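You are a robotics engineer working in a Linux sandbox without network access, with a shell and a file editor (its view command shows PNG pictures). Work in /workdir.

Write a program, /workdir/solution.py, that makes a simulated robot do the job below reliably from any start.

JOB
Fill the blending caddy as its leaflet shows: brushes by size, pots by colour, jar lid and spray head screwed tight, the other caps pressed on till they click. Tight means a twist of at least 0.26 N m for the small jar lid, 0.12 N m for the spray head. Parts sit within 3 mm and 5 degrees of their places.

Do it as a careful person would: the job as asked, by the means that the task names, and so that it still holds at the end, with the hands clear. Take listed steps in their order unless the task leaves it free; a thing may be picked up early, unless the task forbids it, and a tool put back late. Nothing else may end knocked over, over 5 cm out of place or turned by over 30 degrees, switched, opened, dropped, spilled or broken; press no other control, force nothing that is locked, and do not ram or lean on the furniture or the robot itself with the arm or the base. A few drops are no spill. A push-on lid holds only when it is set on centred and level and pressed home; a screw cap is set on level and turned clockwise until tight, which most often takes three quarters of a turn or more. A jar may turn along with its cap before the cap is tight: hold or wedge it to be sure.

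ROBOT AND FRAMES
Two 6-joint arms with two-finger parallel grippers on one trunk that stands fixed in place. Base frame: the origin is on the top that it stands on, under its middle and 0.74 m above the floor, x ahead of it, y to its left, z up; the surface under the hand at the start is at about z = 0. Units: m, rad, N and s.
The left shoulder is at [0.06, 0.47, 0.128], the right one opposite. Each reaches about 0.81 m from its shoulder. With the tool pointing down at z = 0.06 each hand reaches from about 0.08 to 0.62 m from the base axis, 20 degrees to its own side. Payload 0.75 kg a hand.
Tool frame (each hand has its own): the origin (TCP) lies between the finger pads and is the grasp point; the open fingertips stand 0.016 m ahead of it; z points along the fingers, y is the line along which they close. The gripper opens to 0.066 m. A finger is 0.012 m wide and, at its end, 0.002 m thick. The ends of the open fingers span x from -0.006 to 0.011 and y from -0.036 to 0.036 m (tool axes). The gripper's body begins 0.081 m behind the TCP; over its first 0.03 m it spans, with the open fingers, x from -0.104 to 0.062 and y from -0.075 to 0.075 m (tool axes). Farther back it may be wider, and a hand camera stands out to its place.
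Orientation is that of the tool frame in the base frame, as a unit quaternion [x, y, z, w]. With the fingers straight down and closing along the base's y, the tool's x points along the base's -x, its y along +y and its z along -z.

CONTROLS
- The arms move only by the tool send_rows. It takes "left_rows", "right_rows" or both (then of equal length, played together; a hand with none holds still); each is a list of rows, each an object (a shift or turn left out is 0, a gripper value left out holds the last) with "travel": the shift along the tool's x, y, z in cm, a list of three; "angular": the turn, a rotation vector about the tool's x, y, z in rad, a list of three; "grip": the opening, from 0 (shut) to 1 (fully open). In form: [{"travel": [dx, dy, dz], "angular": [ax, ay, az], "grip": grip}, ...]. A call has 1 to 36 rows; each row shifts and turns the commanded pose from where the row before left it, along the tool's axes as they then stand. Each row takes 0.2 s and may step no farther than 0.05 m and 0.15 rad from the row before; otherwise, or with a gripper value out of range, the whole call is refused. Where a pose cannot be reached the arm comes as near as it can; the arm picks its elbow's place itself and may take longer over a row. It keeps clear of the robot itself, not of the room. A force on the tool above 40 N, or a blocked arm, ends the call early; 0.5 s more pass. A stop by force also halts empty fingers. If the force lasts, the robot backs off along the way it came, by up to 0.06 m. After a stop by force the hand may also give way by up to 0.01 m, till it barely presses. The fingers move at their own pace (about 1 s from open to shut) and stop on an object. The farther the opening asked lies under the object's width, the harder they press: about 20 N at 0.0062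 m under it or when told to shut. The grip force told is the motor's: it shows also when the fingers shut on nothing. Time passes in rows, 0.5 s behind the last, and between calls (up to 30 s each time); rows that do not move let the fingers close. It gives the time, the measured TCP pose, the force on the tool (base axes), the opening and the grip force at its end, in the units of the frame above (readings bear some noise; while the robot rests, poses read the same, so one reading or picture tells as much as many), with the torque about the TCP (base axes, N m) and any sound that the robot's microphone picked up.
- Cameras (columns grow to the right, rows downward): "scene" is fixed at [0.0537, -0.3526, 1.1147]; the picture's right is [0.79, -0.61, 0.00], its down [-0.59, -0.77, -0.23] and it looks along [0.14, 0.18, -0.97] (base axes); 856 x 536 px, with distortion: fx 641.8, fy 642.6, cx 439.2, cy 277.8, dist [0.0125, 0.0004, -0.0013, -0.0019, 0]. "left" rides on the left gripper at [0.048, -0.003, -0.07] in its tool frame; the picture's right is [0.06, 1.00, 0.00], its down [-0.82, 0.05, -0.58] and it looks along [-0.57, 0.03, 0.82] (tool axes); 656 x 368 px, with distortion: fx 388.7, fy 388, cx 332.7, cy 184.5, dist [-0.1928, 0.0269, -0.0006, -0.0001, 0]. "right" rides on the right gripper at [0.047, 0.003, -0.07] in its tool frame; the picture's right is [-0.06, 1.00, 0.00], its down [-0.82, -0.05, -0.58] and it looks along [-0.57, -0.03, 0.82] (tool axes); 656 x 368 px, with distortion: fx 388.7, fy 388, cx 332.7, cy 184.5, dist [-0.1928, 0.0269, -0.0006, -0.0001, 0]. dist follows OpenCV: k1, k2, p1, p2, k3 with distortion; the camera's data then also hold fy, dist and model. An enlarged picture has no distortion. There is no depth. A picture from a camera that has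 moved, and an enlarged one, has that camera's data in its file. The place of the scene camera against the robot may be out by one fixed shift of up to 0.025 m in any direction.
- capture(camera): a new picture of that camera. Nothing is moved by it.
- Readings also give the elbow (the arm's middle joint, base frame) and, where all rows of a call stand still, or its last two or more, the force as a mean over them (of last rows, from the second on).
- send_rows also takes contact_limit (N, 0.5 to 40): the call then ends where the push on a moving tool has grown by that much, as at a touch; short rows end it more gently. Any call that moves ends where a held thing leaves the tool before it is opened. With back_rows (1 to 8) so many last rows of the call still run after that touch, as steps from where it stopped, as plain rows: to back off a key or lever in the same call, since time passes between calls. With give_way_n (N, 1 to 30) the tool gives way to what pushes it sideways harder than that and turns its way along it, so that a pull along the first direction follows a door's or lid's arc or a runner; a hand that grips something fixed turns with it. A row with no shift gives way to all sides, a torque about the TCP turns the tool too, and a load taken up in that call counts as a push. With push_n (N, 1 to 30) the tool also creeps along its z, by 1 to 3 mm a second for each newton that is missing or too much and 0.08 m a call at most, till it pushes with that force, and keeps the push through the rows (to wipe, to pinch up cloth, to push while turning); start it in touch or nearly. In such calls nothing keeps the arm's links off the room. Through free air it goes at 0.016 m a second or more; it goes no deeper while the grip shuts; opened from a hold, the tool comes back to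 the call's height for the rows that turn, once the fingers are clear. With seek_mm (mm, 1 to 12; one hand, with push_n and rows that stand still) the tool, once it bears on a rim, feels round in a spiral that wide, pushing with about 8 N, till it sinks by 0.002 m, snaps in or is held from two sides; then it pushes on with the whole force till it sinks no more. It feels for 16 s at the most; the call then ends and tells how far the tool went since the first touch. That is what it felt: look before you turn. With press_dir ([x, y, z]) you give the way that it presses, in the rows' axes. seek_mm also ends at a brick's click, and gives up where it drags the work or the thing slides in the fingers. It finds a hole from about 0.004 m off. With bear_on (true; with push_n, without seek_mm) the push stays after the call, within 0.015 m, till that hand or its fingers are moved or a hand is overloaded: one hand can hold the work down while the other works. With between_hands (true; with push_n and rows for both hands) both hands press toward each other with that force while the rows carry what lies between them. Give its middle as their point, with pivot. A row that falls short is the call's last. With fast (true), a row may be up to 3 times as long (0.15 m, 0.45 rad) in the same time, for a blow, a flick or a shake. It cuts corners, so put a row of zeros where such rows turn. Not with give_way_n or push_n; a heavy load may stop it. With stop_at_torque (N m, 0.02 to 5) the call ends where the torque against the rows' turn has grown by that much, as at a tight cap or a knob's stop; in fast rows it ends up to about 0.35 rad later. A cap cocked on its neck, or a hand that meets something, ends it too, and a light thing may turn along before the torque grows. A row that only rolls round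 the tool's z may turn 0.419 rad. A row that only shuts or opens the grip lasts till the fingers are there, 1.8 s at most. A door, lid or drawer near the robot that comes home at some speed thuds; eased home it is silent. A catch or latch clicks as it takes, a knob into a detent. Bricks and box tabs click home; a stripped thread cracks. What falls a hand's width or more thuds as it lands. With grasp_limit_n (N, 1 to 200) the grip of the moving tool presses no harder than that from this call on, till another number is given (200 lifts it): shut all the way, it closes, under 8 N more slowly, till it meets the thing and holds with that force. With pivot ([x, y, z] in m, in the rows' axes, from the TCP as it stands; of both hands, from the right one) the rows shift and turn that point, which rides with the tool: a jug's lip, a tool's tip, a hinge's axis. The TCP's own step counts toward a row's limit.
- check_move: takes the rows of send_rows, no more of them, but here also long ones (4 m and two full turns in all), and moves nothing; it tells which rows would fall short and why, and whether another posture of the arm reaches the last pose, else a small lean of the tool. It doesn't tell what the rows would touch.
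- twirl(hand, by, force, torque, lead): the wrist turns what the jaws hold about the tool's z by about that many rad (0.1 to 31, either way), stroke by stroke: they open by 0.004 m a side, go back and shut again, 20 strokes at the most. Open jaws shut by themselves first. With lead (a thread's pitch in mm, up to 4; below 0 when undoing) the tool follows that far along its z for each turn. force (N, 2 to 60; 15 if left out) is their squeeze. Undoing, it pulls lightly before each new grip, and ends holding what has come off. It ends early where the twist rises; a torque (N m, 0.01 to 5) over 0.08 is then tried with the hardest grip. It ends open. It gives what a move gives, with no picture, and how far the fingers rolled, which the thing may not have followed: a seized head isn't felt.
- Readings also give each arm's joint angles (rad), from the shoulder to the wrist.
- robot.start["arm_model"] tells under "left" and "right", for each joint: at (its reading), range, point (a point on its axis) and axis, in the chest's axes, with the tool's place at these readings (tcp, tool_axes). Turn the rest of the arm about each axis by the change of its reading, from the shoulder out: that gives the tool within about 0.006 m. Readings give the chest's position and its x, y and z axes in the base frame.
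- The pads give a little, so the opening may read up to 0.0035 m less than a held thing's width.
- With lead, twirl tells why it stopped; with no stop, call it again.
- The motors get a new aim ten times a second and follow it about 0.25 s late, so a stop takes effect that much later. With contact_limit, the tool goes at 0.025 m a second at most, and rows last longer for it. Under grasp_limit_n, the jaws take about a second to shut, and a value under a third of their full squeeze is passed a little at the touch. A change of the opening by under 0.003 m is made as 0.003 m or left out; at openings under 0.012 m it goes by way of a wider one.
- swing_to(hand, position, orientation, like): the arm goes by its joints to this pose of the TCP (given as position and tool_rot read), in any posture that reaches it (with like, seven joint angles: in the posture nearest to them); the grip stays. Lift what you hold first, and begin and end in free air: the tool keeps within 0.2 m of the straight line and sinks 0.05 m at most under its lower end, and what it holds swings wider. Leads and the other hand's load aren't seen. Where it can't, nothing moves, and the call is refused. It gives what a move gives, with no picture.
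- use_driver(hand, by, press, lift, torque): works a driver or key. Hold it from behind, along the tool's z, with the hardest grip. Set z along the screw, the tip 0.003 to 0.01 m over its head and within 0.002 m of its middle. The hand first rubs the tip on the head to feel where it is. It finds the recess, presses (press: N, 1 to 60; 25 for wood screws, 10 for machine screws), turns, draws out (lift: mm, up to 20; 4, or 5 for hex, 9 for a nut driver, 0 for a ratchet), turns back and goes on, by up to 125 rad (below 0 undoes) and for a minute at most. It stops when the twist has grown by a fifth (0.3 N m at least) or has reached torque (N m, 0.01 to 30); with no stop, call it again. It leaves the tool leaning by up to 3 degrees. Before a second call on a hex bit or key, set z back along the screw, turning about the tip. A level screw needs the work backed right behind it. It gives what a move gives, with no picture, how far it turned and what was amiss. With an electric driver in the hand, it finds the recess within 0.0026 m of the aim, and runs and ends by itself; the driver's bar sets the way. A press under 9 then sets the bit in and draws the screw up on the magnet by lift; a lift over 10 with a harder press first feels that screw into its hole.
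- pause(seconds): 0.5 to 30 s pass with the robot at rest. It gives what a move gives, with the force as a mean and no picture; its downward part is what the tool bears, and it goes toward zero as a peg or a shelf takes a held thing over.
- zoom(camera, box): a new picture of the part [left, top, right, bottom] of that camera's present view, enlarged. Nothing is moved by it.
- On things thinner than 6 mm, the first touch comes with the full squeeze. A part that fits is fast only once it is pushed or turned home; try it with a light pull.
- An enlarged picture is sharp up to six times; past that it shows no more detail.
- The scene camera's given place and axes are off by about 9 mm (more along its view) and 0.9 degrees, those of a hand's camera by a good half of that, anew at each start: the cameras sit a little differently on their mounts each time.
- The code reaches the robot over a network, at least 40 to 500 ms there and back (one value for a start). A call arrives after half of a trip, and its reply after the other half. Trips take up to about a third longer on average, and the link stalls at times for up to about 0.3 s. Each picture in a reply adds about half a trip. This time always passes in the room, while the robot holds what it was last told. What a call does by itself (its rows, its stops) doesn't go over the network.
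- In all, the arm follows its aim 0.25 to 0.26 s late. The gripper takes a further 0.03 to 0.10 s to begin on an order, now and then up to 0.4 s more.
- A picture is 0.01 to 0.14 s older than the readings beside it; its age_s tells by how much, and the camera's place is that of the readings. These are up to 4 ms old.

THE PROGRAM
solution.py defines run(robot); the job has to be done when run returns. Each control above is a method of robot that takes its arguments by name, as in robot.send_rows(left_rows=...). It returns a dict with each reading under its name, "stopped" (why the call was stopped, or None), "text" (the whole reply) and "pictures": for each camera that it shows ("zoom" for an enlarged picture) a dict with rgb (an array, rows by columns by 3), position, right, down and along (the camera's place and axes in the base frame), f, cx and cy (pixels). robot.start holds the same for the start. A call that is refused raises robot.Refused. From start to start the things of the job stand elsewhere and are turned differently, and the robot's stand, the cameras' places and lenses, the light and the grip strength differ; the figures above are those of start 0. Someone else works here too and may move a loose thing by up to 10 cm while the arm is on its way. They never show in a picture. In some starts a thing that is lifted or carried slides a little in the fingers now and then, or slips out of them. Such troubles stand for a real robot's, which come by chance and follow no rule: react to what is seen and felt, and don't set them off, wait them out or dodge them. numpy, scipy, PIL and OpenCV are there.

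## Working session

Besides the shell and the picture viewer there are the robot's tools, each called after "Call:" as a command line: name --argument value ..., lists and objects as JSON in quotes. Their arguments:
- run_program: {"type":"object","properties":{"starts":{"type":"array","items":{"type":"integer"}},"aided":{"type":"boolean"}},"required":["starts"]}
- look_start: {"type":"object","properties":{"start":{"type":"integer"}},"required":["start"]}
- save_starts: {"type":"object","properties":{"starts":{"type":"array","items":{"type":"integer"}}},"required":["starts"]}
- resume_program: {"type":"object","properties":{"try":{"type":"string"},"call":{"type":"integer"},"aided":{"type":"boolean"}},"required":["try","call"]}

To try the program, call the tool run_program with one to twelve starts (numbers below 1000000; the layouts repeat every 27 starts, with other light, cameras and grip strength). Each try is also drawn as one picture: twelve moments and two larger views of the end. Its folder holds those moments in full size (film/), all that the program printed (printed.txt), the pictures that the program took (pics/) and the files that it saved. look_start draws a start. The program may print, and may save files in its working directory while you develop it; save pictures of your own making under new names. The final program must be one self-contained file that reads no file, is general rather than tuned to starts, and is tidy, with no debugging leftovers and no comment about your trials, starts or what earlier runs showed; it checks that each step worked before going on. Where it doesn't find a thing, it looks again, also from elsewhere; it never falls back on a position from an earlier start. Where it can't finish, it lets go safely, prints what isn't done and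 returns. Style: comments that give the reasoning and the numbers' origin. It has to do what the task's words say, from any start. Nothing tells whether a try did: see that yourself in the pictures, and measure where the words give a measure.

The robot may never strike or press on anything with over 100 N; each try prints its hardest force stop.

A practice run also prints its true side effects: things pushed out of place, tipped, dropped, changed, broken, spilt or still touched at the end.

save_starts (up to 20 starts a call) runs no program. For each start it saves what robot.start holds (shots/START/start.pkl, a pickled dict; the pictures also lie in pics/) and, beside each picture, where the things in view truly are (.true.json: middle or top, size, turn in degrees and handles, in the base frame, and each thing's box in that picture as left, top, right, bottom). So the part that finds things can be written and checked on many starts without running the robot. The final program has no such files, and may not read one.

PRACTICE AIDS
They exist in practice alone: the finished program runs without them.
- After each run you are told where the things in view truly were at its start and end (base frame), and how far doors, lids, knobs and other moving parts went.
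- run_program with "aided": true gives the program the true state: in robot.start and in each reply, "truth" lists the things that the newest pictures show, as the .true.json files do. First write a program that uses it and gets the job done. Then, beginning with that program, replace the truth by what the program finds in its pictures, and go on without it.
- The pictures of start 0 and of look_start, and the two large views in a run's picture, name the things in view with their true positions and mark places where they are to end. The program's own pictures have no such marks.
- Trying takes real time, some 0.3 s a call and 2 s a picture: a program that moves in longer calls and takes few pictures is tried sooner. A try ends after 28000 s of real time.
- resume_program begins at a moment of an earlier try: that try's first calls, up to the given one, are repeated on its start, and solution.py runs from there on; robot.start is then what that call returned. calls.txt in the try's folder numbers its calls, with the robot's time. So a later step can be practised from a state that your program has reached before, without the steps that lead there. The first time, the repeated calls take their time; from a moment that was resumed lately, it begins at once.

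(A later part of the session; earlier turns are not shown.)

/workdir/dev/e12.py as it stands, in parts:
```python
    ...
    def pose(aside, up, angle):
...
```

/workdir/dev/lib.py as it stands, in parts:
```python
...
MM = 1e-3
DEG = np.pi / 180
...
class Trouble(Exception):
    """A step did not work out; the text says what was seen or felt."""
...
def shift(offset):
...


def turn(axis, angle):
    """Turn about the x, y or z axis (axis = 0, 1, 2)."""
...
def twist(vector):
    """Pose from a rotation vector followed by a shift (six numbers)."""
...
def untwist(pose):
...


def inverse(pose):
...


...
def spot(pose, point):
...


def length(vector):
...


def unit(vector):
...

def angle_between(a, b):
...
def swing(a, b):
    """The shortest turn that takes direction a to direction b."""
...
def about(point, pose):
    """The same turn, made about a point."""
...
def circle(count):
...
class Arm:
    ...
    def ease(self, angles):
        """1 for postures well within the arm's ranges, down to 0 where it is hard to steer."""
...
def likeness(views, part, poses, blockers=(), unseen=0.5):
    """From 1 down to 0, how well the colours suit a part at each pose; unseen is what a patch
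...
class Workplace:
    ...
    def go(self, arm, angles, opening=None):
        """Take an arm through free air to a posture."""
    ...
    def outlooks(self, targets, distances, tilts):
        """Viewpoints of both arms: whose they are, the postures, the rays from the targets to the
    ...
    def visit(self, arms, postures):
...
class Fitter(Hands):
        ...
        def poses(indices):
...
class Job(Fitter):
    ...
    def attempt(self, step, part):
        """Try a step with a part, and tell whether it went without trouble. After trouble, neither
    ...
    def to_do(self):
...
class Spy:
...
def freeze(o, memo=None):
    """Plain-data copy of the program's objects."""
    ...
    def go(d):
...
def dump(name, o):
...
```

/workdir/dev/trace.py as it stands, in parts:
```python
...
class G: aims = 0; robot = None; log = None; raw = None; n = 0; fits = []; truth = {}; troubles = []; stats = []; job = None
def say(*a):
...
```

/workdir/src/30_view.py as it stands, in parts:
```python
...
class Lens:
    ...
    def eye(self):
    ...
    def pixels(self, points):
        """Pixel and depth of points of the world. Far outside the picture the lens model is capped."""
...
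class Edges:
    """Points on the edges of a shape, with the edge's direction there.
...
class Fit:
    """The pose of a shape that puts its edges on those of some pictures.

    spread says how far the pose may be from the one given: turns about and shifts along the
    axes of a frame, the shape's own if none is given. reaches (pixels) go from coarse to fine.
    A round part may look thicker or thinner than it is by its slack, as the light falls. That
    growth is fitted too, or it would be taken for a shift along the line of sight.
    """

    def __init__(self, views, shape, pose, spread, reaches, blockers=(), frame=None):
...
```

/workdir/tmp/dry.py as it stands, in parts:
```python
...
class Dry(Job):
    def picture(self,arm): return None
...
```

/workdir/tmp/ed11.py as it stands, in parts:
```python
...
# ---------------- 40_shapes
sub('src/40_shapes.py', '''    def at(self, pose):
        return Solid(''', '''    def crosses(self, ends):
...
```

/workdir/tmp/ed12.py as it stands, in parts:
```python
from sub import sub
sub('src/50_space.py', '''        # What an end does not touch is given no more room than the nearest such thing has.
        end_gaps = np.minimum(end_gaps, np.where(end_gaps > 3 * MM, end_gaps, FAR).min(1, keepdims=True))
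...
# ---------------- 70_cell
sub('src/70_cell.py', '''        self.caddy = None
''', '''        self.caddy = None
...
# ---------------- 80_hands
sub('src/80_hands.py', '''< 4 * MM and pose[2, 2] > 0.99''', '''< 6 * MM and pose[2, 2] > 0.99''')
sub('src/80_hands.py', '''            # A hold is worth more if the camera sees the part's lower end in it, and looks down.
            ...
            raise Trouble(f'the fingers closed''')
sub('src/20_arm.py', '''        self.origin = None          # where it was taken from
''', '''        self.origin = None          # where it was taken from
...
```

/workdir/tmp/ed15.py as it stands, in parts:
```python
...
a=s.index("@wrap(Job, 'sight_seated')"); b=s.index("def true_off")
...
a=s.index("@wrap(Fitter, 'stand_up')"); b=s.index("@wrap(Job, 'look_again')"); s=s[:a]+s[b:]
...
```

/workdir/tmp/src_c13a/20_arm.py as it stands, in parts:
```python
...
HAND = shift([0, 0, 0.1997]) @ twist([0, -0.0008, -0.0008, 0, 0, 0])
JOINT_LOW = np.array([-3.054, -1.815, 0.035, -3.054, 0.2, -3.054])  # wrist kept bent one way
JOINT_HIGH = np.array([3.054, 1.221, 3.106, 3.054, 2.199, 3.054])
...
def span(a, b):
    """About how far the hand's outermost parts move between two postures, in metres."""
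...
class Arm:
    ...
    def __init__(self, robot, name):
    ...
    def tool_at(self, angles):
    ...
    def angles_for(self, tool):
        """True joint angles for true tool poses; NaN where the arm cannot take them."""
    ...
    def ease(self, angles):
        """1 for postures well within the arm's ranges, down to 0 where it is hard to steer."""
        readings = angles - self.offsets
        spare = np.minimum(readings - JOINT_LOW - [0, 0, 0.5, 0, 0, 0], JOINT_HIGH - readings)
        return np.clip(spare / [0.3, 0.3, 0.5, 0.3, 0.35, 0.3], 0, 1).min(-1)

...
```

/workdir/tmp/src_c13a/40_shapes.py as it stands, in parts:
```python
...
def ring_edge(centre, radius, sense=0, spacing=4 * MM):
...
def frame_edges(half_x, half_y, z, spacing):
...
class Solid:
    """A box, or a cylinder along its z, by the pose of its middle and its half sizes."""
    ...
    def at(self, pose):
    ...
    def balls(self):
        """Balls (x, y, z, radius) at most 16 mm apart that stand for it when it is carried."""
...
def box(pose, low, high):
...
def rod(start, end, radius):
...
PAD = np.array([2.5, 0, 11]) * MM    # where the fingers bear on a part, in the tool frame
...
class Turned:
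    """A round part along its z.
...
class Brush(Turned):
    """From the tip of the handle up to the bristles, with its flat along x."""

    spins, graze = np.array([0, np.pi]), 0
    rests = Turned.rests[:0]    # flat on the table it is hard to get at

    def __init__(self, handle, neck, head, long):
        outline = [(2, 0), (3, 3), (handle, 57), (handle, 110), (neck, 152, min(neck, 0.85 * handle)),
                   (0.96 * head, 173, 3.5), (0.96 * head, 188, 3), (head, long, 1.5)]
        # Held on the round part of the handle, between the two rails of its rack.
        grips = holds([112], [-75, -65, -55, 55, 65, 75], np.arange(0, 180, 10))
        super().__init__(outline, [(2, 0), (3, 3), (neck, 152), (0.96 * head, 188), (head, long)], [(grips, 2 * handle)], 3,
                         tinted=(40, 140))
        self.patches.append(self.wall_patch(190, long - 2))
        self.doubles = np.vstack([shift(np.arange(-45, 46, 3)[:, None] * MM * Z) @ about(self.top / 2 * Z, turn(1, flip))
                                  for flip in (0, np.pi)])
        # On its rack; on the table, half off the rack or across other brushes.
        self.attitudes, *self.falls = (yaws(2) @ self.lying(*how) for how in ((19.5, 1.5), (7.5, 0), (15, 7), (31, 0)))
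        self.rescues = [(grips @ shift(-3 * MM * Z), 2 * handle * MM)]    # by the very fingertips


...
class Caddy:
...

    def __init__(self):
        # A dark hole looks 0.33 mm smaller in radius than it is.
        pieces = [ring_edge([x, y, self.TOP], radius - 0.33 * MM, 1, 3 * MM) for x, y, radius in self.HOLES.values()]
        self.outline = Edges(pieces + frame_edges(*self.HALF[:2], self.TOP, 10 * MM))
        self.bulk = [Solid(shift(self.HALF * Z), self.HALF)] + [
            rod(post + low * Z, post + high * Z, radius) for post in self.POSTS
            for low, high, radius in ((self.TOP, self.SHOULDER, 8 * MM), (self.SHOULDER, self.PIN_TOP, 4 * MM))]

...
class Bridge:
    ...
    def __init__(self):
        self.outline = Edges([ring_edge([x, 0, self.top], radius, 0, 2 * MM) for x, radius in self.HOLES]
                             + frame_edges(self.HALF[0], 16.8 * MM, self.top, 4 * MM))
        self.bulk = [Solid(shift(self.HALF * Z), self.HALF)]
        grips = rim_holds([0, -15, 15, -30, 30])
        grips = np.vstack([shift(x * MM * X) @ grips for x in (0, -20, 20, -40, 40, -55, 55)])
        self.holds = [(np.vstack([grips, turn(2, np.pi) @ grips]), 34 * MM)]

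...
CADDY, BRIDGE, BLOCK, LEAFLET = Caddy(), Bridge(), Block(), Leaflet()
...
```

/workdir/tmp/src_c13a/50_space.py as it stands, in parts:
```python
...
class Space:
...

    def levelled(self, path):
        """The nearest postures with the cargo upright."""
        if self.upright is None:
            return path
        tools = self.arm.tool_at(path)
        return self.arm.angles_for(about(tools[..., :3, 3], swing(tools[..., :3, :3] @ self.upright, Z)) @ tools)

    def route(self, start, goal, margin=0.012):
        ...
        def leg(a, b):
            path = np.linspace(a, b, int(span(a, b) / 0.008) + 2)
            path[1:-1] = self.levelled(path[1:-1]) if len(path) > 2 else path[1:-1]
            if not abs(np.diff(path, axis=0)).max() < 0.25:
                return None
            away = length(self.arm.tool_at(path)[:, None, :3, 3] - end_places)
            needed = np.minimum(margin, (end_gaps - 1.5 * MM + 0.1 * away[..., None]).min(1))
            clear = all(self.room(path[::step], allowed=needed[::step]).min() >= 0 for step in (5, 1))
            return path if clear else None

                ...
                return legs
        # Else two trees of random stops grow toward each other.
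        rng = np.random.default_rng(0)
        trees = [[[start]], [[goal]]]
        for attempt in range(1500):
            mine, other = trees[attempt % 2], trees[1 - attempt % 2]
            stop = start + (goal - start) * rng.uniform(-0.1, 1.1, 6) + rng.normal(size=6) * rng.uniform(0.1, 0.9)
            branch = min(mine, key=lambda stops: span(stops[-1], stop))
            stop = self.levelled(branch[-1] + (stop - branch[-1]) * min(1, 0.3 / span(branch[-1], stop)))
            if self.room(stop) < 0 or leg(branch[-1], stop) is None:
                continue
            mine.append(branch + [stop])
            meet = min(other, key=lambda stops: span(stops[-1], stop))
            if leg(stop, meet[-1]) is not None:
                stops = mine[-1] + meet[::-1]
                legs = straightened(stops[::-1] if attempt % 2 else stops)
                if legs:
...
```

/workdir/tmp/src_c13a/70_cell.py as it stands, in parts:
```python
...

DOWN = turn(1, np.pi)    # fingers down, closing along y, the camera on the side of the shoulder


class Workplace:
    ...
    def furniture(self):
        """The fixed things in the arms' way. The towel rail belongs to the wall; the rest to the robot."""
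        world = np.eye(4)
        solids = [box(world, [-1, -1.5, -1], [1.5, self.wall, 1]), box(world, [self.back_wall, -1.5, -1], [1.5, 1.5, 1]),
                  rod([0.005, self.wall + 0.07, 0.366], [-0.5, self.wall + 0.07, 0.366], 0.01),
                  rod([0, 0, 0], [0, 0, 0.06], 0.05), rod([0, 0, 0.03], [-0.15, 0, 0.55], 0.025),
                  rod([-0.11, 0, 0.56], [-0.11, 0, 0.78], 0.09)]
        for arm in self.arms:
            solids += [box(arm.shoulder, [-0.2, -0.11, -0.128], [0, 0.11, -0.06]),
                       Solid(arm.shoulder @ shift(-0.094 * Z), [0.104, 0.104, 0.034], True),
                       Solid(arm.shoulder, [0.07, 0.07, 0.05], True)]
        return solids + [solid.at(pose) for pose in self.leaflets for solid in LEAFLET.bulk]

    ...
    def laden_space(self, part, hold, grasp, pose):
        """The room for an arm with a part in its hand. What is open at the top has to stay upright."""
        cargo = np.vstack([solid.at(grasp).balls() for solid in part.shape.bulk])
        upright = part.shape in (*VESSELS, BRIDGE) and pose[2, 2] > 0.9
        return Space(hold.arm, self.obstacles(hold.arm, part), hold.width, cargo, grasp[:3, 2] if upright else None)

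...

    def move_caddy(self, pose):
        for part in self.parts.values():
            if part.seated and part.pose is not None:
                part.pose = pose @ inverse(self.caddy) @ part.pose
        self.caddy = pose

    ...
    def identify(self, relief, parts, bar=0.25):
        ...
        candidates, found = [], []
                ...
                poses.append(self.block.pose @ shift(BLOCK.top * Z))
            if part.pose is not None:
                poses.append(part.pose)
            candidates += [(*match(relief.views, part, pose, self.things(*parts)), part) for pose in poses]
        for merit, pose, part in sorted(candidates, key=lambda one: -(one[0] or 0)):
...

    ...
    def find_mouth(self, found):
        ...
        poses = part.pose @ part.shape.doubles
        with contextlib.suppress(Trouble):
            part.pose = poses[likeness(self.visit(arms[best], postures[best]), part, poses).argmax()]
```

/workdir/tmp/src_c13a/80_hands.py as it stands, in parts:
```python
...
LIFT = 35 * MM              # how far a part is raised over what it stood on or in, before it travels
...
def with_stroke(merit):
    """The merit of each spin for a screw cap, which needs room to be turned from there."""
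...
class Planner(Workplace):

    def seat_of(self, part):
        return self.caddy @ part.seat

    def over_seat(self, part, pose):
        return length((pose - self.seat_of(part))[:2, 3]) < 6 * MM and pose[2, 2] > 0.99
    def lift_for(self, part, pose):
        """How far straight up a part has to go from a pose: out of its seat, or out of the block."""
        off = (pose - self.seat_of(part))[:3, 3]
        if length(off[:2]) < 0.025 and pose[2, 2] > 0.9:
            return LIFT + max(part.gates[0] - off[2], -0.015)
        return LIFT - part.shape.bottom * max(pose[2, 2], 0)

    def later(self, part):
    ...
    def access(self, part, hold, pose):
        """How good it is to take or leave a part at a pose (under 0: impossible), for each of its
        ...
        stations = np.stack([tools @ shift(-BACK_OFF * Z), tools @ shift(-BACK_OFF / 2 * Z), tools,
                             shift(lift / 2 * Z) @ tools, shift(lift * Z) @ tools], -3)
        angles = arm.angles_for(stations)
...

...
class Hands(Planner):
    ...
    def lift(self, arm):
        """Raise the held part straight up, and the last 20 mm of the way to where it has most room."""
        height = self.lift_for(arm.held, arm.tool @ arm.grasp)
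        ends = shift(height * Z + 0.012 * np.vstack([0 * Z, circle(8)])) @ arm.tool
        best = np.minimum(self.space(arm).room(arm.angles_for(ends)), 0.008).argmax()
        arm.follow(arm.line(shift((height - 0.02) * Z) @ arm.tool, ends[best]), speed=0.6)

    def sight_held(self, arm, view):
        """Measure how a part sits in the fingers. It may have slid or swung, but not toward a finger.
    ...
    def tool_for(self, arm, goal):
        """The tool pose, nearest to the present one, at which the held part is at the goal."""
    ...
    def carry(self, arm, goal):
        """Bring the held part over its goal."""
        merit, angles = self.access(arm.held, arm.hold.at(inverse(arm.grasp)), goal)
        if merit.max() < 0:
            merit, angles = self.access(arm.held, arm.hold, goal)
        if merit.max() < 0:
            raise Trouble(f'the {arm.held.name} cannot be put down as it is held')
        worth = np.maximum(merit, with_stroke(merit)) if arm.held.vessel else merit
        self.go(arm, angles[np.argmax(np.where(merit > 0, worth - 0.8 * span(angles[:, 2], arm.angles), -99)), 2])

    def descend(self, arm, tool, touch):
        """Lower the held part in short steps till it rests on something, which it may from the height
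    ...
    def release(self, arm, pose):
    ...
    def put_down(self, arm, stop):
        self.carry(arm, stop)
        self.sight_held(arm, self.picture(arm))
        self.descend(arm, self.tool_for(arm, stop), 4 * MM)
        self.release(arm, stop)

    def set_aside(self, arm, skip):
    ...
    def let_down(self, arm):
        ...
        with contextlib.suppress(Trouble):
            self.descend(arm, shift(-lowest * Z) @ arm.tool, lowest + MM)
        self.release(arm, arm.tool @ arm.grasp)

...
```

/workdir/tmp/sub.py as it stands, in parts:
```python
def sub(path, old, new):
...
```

```bash
cd /workdir; grep "==" runs/053_start43/log.txt | head -8; cat dev/harness.py; cat build.py
```

```text
c138 t290 == bridge
c168 t326 == black brush
c228 t384 == red brush
c290 t450 == blue brush
c349 t512 == green brush
c411 t580 == white brush
c475 t651 == cup
c503 t681 == jar
# ---- development harness (not part of the final program) ----
import pickle, time, traceback, os, zlib
np.set_printoptions(precision=4, suppress=True, linewidth=180)


class Spy:
    def __init__(self, robot, calls=0):
        self.robot, self.calls, self.start, self.Refused = robot, calls, robot.start, robot.Refused
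        self.t0, self.spent, self.now, self.last, self.pics = time.time(), 0, 0, robot.start, 0

    def __getattr__(self, name):
        def call(**kw):
            self.calls += 1
            t = time.time()
            r = getattr(self.robot, name)(**kw)
            self.spent += time.time() - t
            self.now = r.get('time', self.now); self.last = r
            self.pics += name in ('capture', 'zoom')
            return r
        return call

    def stamp(self):
        return f'[c{self.calls} p{self.pics} sim {self.now:.0f} real {time.time() - self.t0:.0f} wait {self.spent:.0f}]'


SHAPES = {**BRUSHES, 'cjar': CAPPED[JAR_LID], 'cbottle': CAPPED[SPRAY_HEAD]}
LOGN = [0]; FITS = []
def overlay(v, shape, pose, im=None, col=(0, 255, 0)):
    if im is None: im = (np.clip(v.smooth(.5) / 215, 0, 1) ** .75 * 255).astype(np.uint8)
    e = shape.edges(spot(inverse(pose), v.eye)); px, _, vis = e.seen_from(v, pose)
    for p in px[vis]: cv2.circle(im, tuple(np.rint(p * 8).astype(int)), 6, col, -1, cv2.LINE_AA, 3)
    return im
_fit_init = Fit.__init__
def _fit(self, views, *a, **k):
    _fit_init(self, views, *a, **k); self.views = views
Fit.__init__ = _fit


def freeze(o, memo=None):
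    """Plain-data copy of the program's objects."""
    memo = {} if memo is None else memo
    if id(o) in memo: return memo[id(o)][0]
    if isinstance(o, Spy): return {'__class': 'robot'}
    if type(o).__module__ == Spy.__module__:
        for k, v in list(globals().items()) + [(('SHAPES', k), v) for k, v in globals().get('SHAPES', {}).items()]:
            if v is o: return {'__class': 'global', 'name': k}
        d = {'__class': type(o).__name__}; memo[id(o)] = d, o
        for k, v in vars(o).items():
            if k == 'fingers': continue
            d[k] = {'__class': 'png', 'data': cv2.imencode('.png', v)[1].tobytes()} if k == 'rgb' else freeze(v, memo)
        return d
    if isinstance(o, dict): return {k: freeze(v, memo) for k, v in o.items()}
    if isinstance(o, (list, tuple)): return type(o)(freeze(v, memo) for v in o)
    return o


def thaw(d, robot=None, memo=None, top=True):
    memo = {} if memo is None else memo
    def go(d):
        if id(d) in memo: return memo[id(d)]
        if isinstance(d, dict) and '__class' in d:
            c = d['__class']
            if c == 'robot': return robot
            if c == 'png': return cv2.imdecode(np.frombuffer(d['data'], np.uint8), 1)
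            if c == 'global': return SHAPES[d['name'][1]] if isinstance(d['name'], tuple) else globals()[d['name']]
            o = object.__new__(globals()[c if c not in ('Workplace', 'Hands') else 'Job']); memo[id(d)] = o
            for k, v in d.items():
                if k not in ('__class', 'eye'): setattr(o, k, go(v))
            return o
        if isinstance(d, dict): return {k: go(v) for k, v in d.items()}
        if isinstance(d, (list, tuple)): return type(d)(go(v) for v in d)
        return d
    o = go(d)
    for v in memo.values():
        if isinstance(v, Workplace) and not hasattr(v, 'back_wall'): v.back_wall = max(.68, v.leaflets[0][0, 3] + .2)
    for v in memo.values():
        if isinstance(v, View):
            pose = v.pose
            if not getattr(v, 'keep', False): v.place()
    return o


def dump(name, o):
    pickle.dump(freeze(o), open(name, 'wb'))


def undump(name, robot=None):
    return thaw(pickle.load(open(name, 'rb')), robot)




def view_from(path, arm, opening=.066):
    import json
    j = json.load(open(path[:-4] + '.json')); j['rgb'] = cv2.imread(path)[:, :, ::-1]
    keep = arm.readings, arm.opening
    arm.readings = solve_angles(inverse(arm.shoulder) @ stated_camera(j) @ inverse(arm.stated_mount)); arm.opening = opening
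    v = View(j, arm); arm.readings, arm.opening = keep
    return v


def renew(w):
    """Bring a survey-time state of an older build up to date."""
    w.leaflets = list(shift([[0.46, -0.26, 0], [0.46, -0.6, 0], [0.52, 0.46, 0]]) @ turn(1, LEAFLET.LEAN))
    w.parts, w.block, w.stocked, w.random = leaflet_parts(), Part('block', BLOCK), False, np.random.default_rng(1)
    w.clutter = None
    for a in w.arms: a.heard, a.first_grasp, a.origin, a.hold = '', None, None, None
"""build.py [dev/exp.py]  -> solution.py (with harness if an experiment is given); always writes dev/lib.py"""
import sys,glob
body=''.join(open(f).read() for f in sorted(glob.glob('/workdir/src/*.py')))
h=open('/workdir/dev/harness.py').read()
open('/workdir/dev/lib.py','w').write(body+'\n\n'+h)
if len(sys.argv)>1:
    if sys.argv[1]=='final': open('/workdir/solution.py','w').write(body.rstrip()+'\n')
    else: open('/workdir/solution.py','w').write(body+'\n\n'+h+''.join(open(f).read() for f in sys.argv[1:]))
```

```bash
cd /workdir/tmp; export OMP_NUM_THREADS=1; python3 - <<'EOF'
from sub import sub
import os; os.chdir('/workdir')
# F
sub('src/20_arm.py',"JOINT_LOW = np.array([-3.054, -1.815, 0.035, -3.054, 0.2, -3.054])  # wrist kept bent one way",
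    "JOINT_LOW = np.array([-3.054, -1.815, 0.39, -3.054, 0.2, -3.054])   # elbow and wrist are kept bent one way")
sub('src/20_arm.py',"[0, 0, 0.5, 0, 0, 0]","[0, 0, 0.145, 0, 0, 0]")
sub('src/50_space.py','''    def levelled(self, path):
        """The nearest postures with the cargo upright."""
        if self.upright is None:
            return path
        tools = self.arm.tool_at(path)
        return self.arm.angles_for(about(tools[..., :3, 3], swing(tools[..., :3, :3] @ self.upright, Z)) @ tools)
''','''    def levelled(self, path, ends):
        """The nearest postures in which the cargo is as upright as at the ends of its way."""
        if self.upright is None:
            return path
        tools = self.arm.tool_at(path)
        allowed = angle_between(self.arm.tool_at(ends)[:, :3, :3] @ self.upright, Z).max()
        righting = untwist(swing(tools[..., :3, :3] @ self.upright, Z))
        excess = np.maximum(1 - allowed / (length(righting) + 1e-9), 0)
        return self.arm.angles_for(about(tools[..., :3, 3], twist(righting * excess[..., None])) @ tools)
''')
sub('src/50_space.py',"self.levelled(path[1:-1]) if","self.levelled(path[1:-1], ends) if")
sub('src/50_space.py',"0.3 / span(branch[-1], stop)))","0.3 / span(branch[-1], stop)), ends)")
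sub('src/80_hands.py','''        with contextlib.suppress(Trouble):
            self.descend(arm, shift(-lowest * Z) @ arm.tool, lowest + MM)
''','''        self.descend(arm, shift(-lowest * Z) @ arm.tool, lowest + MM)
''')
# G
sub('src/70_cell.py','''        """The fixed things in the arms' way. The towel rail belongs to the wall; the rest to the robot."""''',
'''        """The fixed things in the arms' way: the walls with the towel rail, and the robot's mast and
        arm bases. Those are 15 to 20 mm larger than they look, since the robot stops that far from itself."""''')
sub('src/70_cell.py',"rod([0, 0, 0], [0, 0, 0.06], 0.05), rod([0, 0, 0.03], [-0.15, 0, 0.55], 0.025),","rod([0, 0, 0], [0, 0, 0.08], 0.07), rod([0, 0, 0.03], [-0.15, 0, 0.55], 0.045),")
sub('src/70_cell.py','''            solids += [box(arm.shoulder, [-0.2, -0.11, -0.128], [0, 0.11, -0.06]),
                       Solid(arm.shoulder @ shift(-0.094 * Z), [0.104, 0.104, 0.034], True),
                       Solid(arm.shoulder, [0.07, 0.07, 0.05], True)]''','''            solids += [box(arm.shoulder, [-0.2, -0.125, -0.128], [0, 0.125, -0.045]),
                       Solid(arm.shoulder @ shift(-0.087 * Z), [0.119, 0.119, 0.042], True),
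                       Solid(arm.shoulder, [0.085, 0.085, 0.065], True)]''')
# D
sub('src/80_hands.py','''        self.descend(arm, self.tool_for(arm, stop), 4 * MM)
        self.release(arm, stop)
''','''        if self.descend(arm, self.tool_for(arm, stop), 4 * MM) > 8 * MM:
            self.clutter = np.vstack([self.clutter, stop[:2, 3]])
            raise Trouble(f'something is in the way under the {arm.held.name}')
        self.release(arm, stop)
''')
# lift along the axis
sub('src/80_hands.py','''        """How far straight up a part has to go from a pose: out of its seat, or out of the block."""
        off = (pose - self.seat_of(part))[:3, 3]
        if length(off[:2]) < 0.025 and pose[2, 2] > 0.9:
            return LIFT + max(part.gates[0] - off[2], -0.015)
        return LIFT - part.shape.bottom * max(pose[2, 2], 0)
''','''        """The way up that a part has to go from a pose: along its axis out of its seat, or out of the block."""
        off = (pose - self.seat_of(part))[:3, 3]
        lift = LIFT + part.shape.reach * np.sin(SWING) * (part.shape is BRIDGE)
        if length(off[:2]) < 0.025 and pose[2, 2] > 0.9:
            return (lift + max(part.gates[0] - off[2], -0.015)) * pose[:3, 2]
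        return (lift - part.shape.bottom * max(pose[2, 2], 0)) * Z
''')
sub('src/80_hands.py',"shift(lift / 2 * Z) @ tools, shift(lift * Z) @ tools]","shift(lift / 2) @ tools, shift(lift) @ tools]")
sub('src/80_hands.py','''        height = self.lift_for(arm.held, arm.tool @ arm.grasp)
        ends = shift(height * Z + 0.012 * np.vstack([0 * Z, circle(8)])) @ arm.tool
''','''        lift = self.lift_for(arm.held, arm.tool @ arm.grasp)
        ends = shift(lift + 0.012 * np.vstack([0 * Z, circle(8)])) @ arm.tool
''')
sub('src/80_hands.py',"shift((height - 0.02) * Z) @ arm.tool, ends[best]","shift(lift - 0.02 * unit(lift)) @ arm.tool, ends[best]")
sub('src/70_cell.py','''DOWN = turn(1, np.pi)    # fingers down, closing along y, the camera on the side of the shoulder
''','''DOWN = turn(1, np.pi)    # fingers down, closing along y, the camera on the side of the shoulder
SWING = 18 * DEG         # how far the long bridge has to be free to swing, should it slip in the fingers
''')
sub('src/70_cell.py','''        cargo = np.vstack([solid.at(grasp).balls() for solid in part.shape.bulk])
''','''        swings = about(PAD, turn(1, [-SWING, 0, SWING] if part.shape is BRIDGE else [0]))
        cargo = np.vstack([solid.at(swung @ grasp).balls() for solid in part.shape.bulk for swung in swings])
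''')
# B
sub('src/40_shapes.py',"frame_edges(self.HALF[0], 16.8 * MM, self.top, 4 * MM))","frame_edges(self.HALF[0], 16.8 * MM, self.top, 7 * MM))")
sub('src/40_shapes.py','''    def __init__(self):
        self.outline = Edges([ring_edge([x, 0, self.top]''','''    def __init__(self):
        # Only the holes tell where it lies along its length, so they get most of the points.
        self.outline = Edges([ring_edge([x, 0, self.top]''')
# H
sub('src/70_cell.py','''            if part.pose is not None:
                poses.append(part.pose)
''','''            if isinstance(part.shape, Brush) and self.parts['bridge'].seated:
                stands = self.seat_of(part) @ Brush.stands
                poses.append(stands[likeness(relief.views, part, stands).argmax()])
            if part.pose is not None:
                poses.append(part.pose)
''')
sub('src/80_hands.py','''    def seat_of(self, part):
        return self.caddy @ part.seat

''','')
sub('src/70_cell.py','''    def move_caddy(self, pose):''','''    def seat_of(self, part):
        return self.caddy @ part.seat

    def move_caddy(self, pose):''')
sub('src/40_shapes.py','''    rests = Turned.rests[:0]    # flat on the table it is hard to get at
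''','''    rests = Turned.rests[:0]    # flat on the table it is hard to get at
    # Let go in its hole in the bridge, it drops into its seat, or leans there with its tip on the caddy's top.
    stands = np.array([np.eye(4)] + [shift(14 * MM * Z) @ about(53 * MM * Z, twist(np.r_[tilt * DEG * side, 0, 0, 0]))
                                     for tilt in range(7, 20, 2) for side in circle(36)])
''')
EOF
cd /workdir; python3 build.py dev/trace.py; cat tmp/dry.py; cat tmp/a6.py; grep -n "lift_for" src/*.py
```

```text
from ortho import *
import lib
class Fake:
    class Refused(Exception): pass
STATE={}
def put(arm,angles):
    r=angles-arm.offsets
    for _ in range(3): r=r+angles-arm.true_angles(r)
    arm.readings=r; arm.goal=angles
def follow(self,*legs,speed=1.,opening=None,load=None,free=True):
    STATE['t']+=.2*sum(len(self.timed(l,speed)) for l in legs)+.7; put(self,legs[-1][-1])
    if opening is not None: self.opening=opening
def guide(self,pose,touching=False,load=None):
    a=self.angles_for(pose)
    if np.isnan(a).any(): raise Trouble('end of reach')
    put(self,a); return 0
def grip(self,o): self.opening=o if o else self.hold.width-.001
Arm.follow,Arm.guide,Arm.grip,Arm.take_hold=follow,guide,grip,lambda s:None
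def roll(self,a): self.readings=self.readings+a*np.eye(6)[5]; return 0
Arm.roll=roll
def lean(h): return np.degrees(np.arctan2(-h.pose[2,0],-h.pose[2,2]))
class Dry(Job):
    def picture(self,arm): return None
    def sight_part(self,v,part): return part.pose
    def sight_held(self,arm,v): return 1
    def find_caddy(self): self.jostled=False
    def fit_caddy(self,v,p): return type('F',(),dict(count=0,share=0))
    def sight_caddy(self,arm,v): return self.caddy
    def seen_seated(self,views,part,bar): return True
    def calibrate(self): pass
    def take_stock(self): pass
    def sight_foot(self,h,v,p): return p
    def search(self,part): part.lost=False
    def descend(self,arm,tool,touch,passed=-np.inf):
        h=max(passed-.001,0); arm.guide(shift(h*Z)@tool); return h
    def press(self,arm,tool): arm.held.snaps=False
    def twist_tight(self,arm,helper):
        helper.hold=Hold(helper,None,arm.held.shape.foot,FULL_OPENING); self.centre_on_foot(helper,arm.tool@arm.grasp); self.back_off(helper); return 1
    def join_vessel(self,arm):
        cap,vessel=arm.held,self.parts[arm.held.vessel]; lower=shift(-CAPPED[cap.shape].height*Z)
        cap.join(self.parts.pop(vessel.name)); arm.hold,arm.origin=arm.hold.at(inverse(lower)@arm.hold.pose),vessel.pose; arm.first_grasp=arm.grasp=arm.grasp@lower
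    def take(self,part,hold):
        arm=super().take(part,hold); r=Space(arm,self.obstacles(arm,part),hold.opening).room(arm.angles,floor=False)
        self.note_=f'{part.name}:{arm.name[0]}{lean(hold):.0f}'+('g' if hold.gap<.005 else '')+(f'w{hold.width*1e3:.0f}' if hold.width!=part.shape.holds[0][1] else '')+(f'({r*1e3:.0f})' if r<.005 else ''); self.flag=r<.005
        return arm
    def release(self,arm,pose):
        part=arm.held; r=Space(arm,self.obstacles(arm,part),arm.hold.opening).room(arm.angles,floor=False); e=arm.ease(arm.angles); seat=self.over_seat(part,pose) and np.cos(heading((inverse(self.seat_of(part))@pose)[:3,0])-part.shape.spins).max()>.99
        if self.flag or not seat or r<.005 or e<.5 or VERB: OUT.append(self.note_+('' if seat else '>S')+(f'[{r*1e3:.0f}]' if r<.005 else '')+(f'e{e:.1f}' if e<.5 else ''))
        super().release(arm,pose)
VERB='-v' in sys.argv
def state(n):
    w=undump(f'/workdir/data/s{n}.pkl',Fake); w.__class__=Dry; w.robot=Fake; w.jostled=False; Part.bar=.2; Part.touch_ups=4; w.random=np.random.default_rng(1); STATE['t']=0
    return w
if __name__=='__main__':
  for n in map(int,[a for a in sys.argv[1:] if a!='-v']):
    w=state(n); OUT=[]; t=time.time(); lib.print=lambda s:OUT.append('!'+s) if '!'+s not in OUT else None
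    try: w.prepare(); w.fill()
    except Trouble as e: OUT.append('FAIL')
    except Exception: traceback.print_exc()
    print(n,f'cpu {time.time()-t:.0f} mv {STATE["t"]:.0f}',' '.join(OUT),flush=True)
else: OUT=[]
from ortho import *
import lib
from kv import mm
def run(n):
    w,T=load(n)
    for a in w.arms: a.white=table_colour([v for v in w.views if v.arm is a],w.caddy)
    rec={}; mer=[]
    g0=lib.Relief.guesses
    def g(s,shape,att,al,c):
        r=g0(s,shape,att,al,60 if c>4 else c)
        if c>4: rec[shape]=r
        return r[:c]
    m0=lib.match
    def m(v,p,pose,b):
        r=m0(v,p,pose,b); mer.append((p,*r)); return r
    lib.Relief.guesses=g; lib.match=m; lib.Workplace.find_mouth=lambda s,f:None
    t=time.time(); w.take_stock(); t=time.time()-t; lib.Relief.guesses=g0; lib.match=m0
    out=[]
    for p in w.parts.values():
        pose=p.pose if p.pose is not None else shift([.376,.235,0])
        mid=lambda q: spot(q,(p.shape.top+p.shape.bottom)/2*Z)
        k=[i for i,(v,q) in enumerate(rec[p.shape]) if length(mid(q)-mid(pose))<(.05 if 'brush' in p.name else .012)]
        me=max([a or 0 for q,a,b in mer if q is p and b is p.pose],default=0)
        if p.lost or (k and k[0]>6) or me<.34 or p.name=='jar': out.append(f"{p.name}{' LOST'*p.lost} r{k[0] if k else '-'} v{rec[p.shape][k[0]][0] if k else 0:.2f} m{me:.2f}")
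    print(n,f'{t:.0f}s',' | '.join(out),flush=True)
    w.views=[]; w.random=None; w.sightings=[]; dump(f'/workdir/data/s{n}.pkl',w) if 'save' in sys.argv else 0
for n in sys.argv[1:]:
    if n!='save': run(int(n))
src/80_hands.py:41:    def lift_for(self, part, pose):
src/80_hands.py:57:        arm, lift = hold.arm, self.lift_for(part, pose)
src/80_hands.py:228:        lift = self.lift_for(arm.held, arm.tool @ arm.grasp)
```

```bash
cd /workdir/tmp; export OMP_NUM_THREADS=1; python3 - <<'EOF'
from sub import sub
import os; os.chdir('/workdir')
sub('src/80_hands.py','''        """Bring the held part over its goal."""
        merit, angles = self.access(arm.held, arm.hold.at(inverse(arm.grasp)), goal)
        if merit.max() < 0:
            merit, angles = self.access(arm.held, arm.hold, goal)
        if merit.max() < 0:
            raise Trouble(f'the {arm.held.name} cannot be put down as it is held')
        worth = np.maximum(merit, with_stroke(merit)) if arm.held.vessel else merit
        self.go(arm, angles[np.argmax(np.where(merit > 0, worth - 0.8 * span(angles[:, 2], arm.angles), -99)), 2])
''','''        """Bring the held part over its goal. If it turns out to have swung in the fingers, the hand
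        has to go elsewhere for that."""
        for _ in range(2):
            merit, angles = self.access(arm.held, arm.hold.at(inverse(arm.grasp)), goal)
            if merit.max() < 0:
                merit, angles = self.access(arm.held, arm.hold, goal)
            if merit.max() < 0:
                raise Trouble(f'the {arm.held.name} cannot be put down as it is held')
            worth = np.maximum(merit, with_stroke(merit)) if arm.held.vessel else merit
            self.go(arm, angles[np.argmax(np.where(merit > 0, worth - 0.8 * span(angles[:, 2], arm.angles), -99)), 2])
            planned = arm.grasp
            self.sight_held(arm, self.picture(arm))
            if angle_between(planned[:3, 2], arm.grasp[:3, 2]) < 6 * DEG:
                break
''')
sub('src/80_hands.py','''        self.carry(arm, stop)
        self.sight_held(arm, self.picture(arm))
''','''        self.carry(arm, stop)
''')
EOF
cd /workdir; cat > dev/e16.py <<'EOF'
TOPS = []
def top_look(w, part):
    top = spot(part.pose, part.shape.top * Z)
    for dist, tilt in ((.15, 4), (.2, 8)):
        arms, postures, rays, shown = w.outlooks(top[None], (dist - .01, dist + .01), (0, tilt))
        if not len(arms): say('no top view', dist); continue
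        cost = np.array([span(p, a.angles) - a.ease(p) for a, p in zip(arms, postures)]); i = cost.argmin(); arm = arms[i]
        v = w.visit(arms[[i]], postures[[i]])[0]; px = v.pixels(top)[0]
        r = G.robot.zoom(camera=arm.name, box=[int(px[0] - 82), int(px[1] - 46), int(px[0] + 82), int(px[1] + 46)])
        TOPS.append(dict(name=part.name, view=freeze(v), zoom=r['pictures']['zoom'], truth=dict(G.truth), caddy=w.caddy, pose=part.pose)); say('top', part.name, arm.name, len(arms))
    pickle.dump(TOPS, open('tops.pkl', 'wb'))
def fill(w):
    rng = np.random.default_rng(int(w.caddy[0, 3] * 1e6))
    for part in w.to_do()[:6]:
        if isinstance(part.shape, Brush): part.seat = part.seat @ turn(2, rng.uniform(-12, 12) * DEG)
        for _ in range(3):
            if not part.seated: w.attempt(w.install, part)
        if isinstance(part.shape, Brush) and part.seated: top_look(w, part)
    raise Trouble('enough')
Job.fill = fill
Job.stage = lambda w, part: None
EOF
python3 build.py dev/trace.py dev/e16.py; cd tmp; (timeout 560 python3 dry.py 0 1 2 3 4 5 6 7 8 9 10 11 12 > b1a.txt 2>&1 &) ; timeout 560 python3 dry.py 13 14 15 16 17 18 19 20 21 22 23 24 25 26 > b1b.txt 2>&1; cat b1a.txt b1b.txt
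```

```text
0 cpu 32 mv 532 spray head:r-80>S overcap:r-80>S bridge:r-15(4) jar lid:l-10>S
1 cpu 28 mv 551 spray head:r-120w4>S overcap:r-70>S bridge:r-15(3) cup:l-40>S jar lid:l-20>S blue lid:r0(4)
2 cpu 31 mv 557 overcap:r-80>S bridge:r0(3) spray head:l-90w4>S spray head:l70(5)
3 cpu 29 mv 543 spray head:r-80>S overcap:r-80(5)>S
4 cpu 35 mv 587 spray head:r-120w4>S overcap:r-80>S bridge:r-15(2) cup:l20>S jar lid:l-10>S
5 cpu 38 mv 536 overcap:r-80>S bridge:r0g(2) spray head:l130w4>S purple lid:r-30(2)
6 cpu 38 mv 525 bottle:r-40>S cup:l0>S spray head:r-30(3) overcap:r80(-1) purple lid:r-30(3)
7 cpu 46 mv 583 overcap:r-110>S cup:l-30>S jar lid:l0>S spray head:l-110w4>S
8 cpu 36 mv 588 cup:r-40>S jar lid:r-20>S spray head:r-110w4>S overcap:r-80>S bridge:r-30g(2) blue brush:r-75(2) jar:l20>S
9 cpu 30 mv 506 black brush:r-55>S blue brush:r-75>S jar lid:l-30>S spray head:r-60(2)[5]
10 cpu 42 mv 545 cup:r-40>S spray head:r-110>S overcap:r-80>S bridge:r15(3) spray head:r70(4)
11 cpu 36 mv 562 spray head:r-110w4>S overcap:r-80>S cup:l20>S jar lid:l-30>S
12 cpu 54 mv 532 jar:l-30[3] bottle:l10>S jar lid:l-10>S spray head:r80(1) teal pot:l-30[5] white lid:l-10>S
13 cpu 38 mv 622 overcap:r80g>S cup:l10>S spray head:r-130w4>S teal lid:l-30>S
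14 cpu 34 mv 594 overcap:r-80>S cup:l-40>S jar lid:l-10>S spray head:l-130w4>S purple lid:l-20>S
15 cpu 25 mv 592 overcap:r-70>S bridge:r-15g(2) cup:l10>S jar lid:l-10>S spray head:l-130w4>S
16 cpu 29 mv 560 cup:r-40>S overcap:r-70>S bridge:r-15(3) spray head:r-20(4) purple lid:l-10>S
17 cpu 29 mv 505 overcap:r80>S bridge:r0g(2)
18 cpu 38 mv 538 spray head:r-110w4>S overcap:r-80(-0)>S cup:l-40>S jar lid:l-30>S
19 cpu 39 mv 497 spray head:r-80w4>S overcap:r-80>S bridge:r-15(3)
20 cpu 36 mv 531 jar lid:r40>S[4] spray head:r110w4(2)>S overcap:r-90(-0)>S bridge:r-15(3)
21 cpu 42 mv 626 overcap:r-80>S cup:l30>S jar lid:l-30>S spray head:l100w4>S[4] spray head:r-60(5) purple lid:l-20>S blue lid:l-20>S
22 cpu 40 mv 584 cup:r-30>S bottle:r-40>S spray head:r-80w4(2)>S overcap:r80>S bridge:r-15(4) jar lid:l-30>S
23 cpu 40 mv 549 overcap:r-80>S blue brush:r-75(1) spray head:r-110w4>S
24 cpu 54 mv 550 jar:l40>S bottle:l30>S jar lid:r-30(1) spray head:r-100w4>S white lid:l-10>S
25 cpu 36 mv 573 overcap:r-80>S cup:l20>S spray head:l120w4>S purple lid:l-10>S
26 cpu 33 mv 486 black brush:r-55>S blue brush:r-75>S jar:l10>S jar lid:l-10>S spray head:r-20(4)
```

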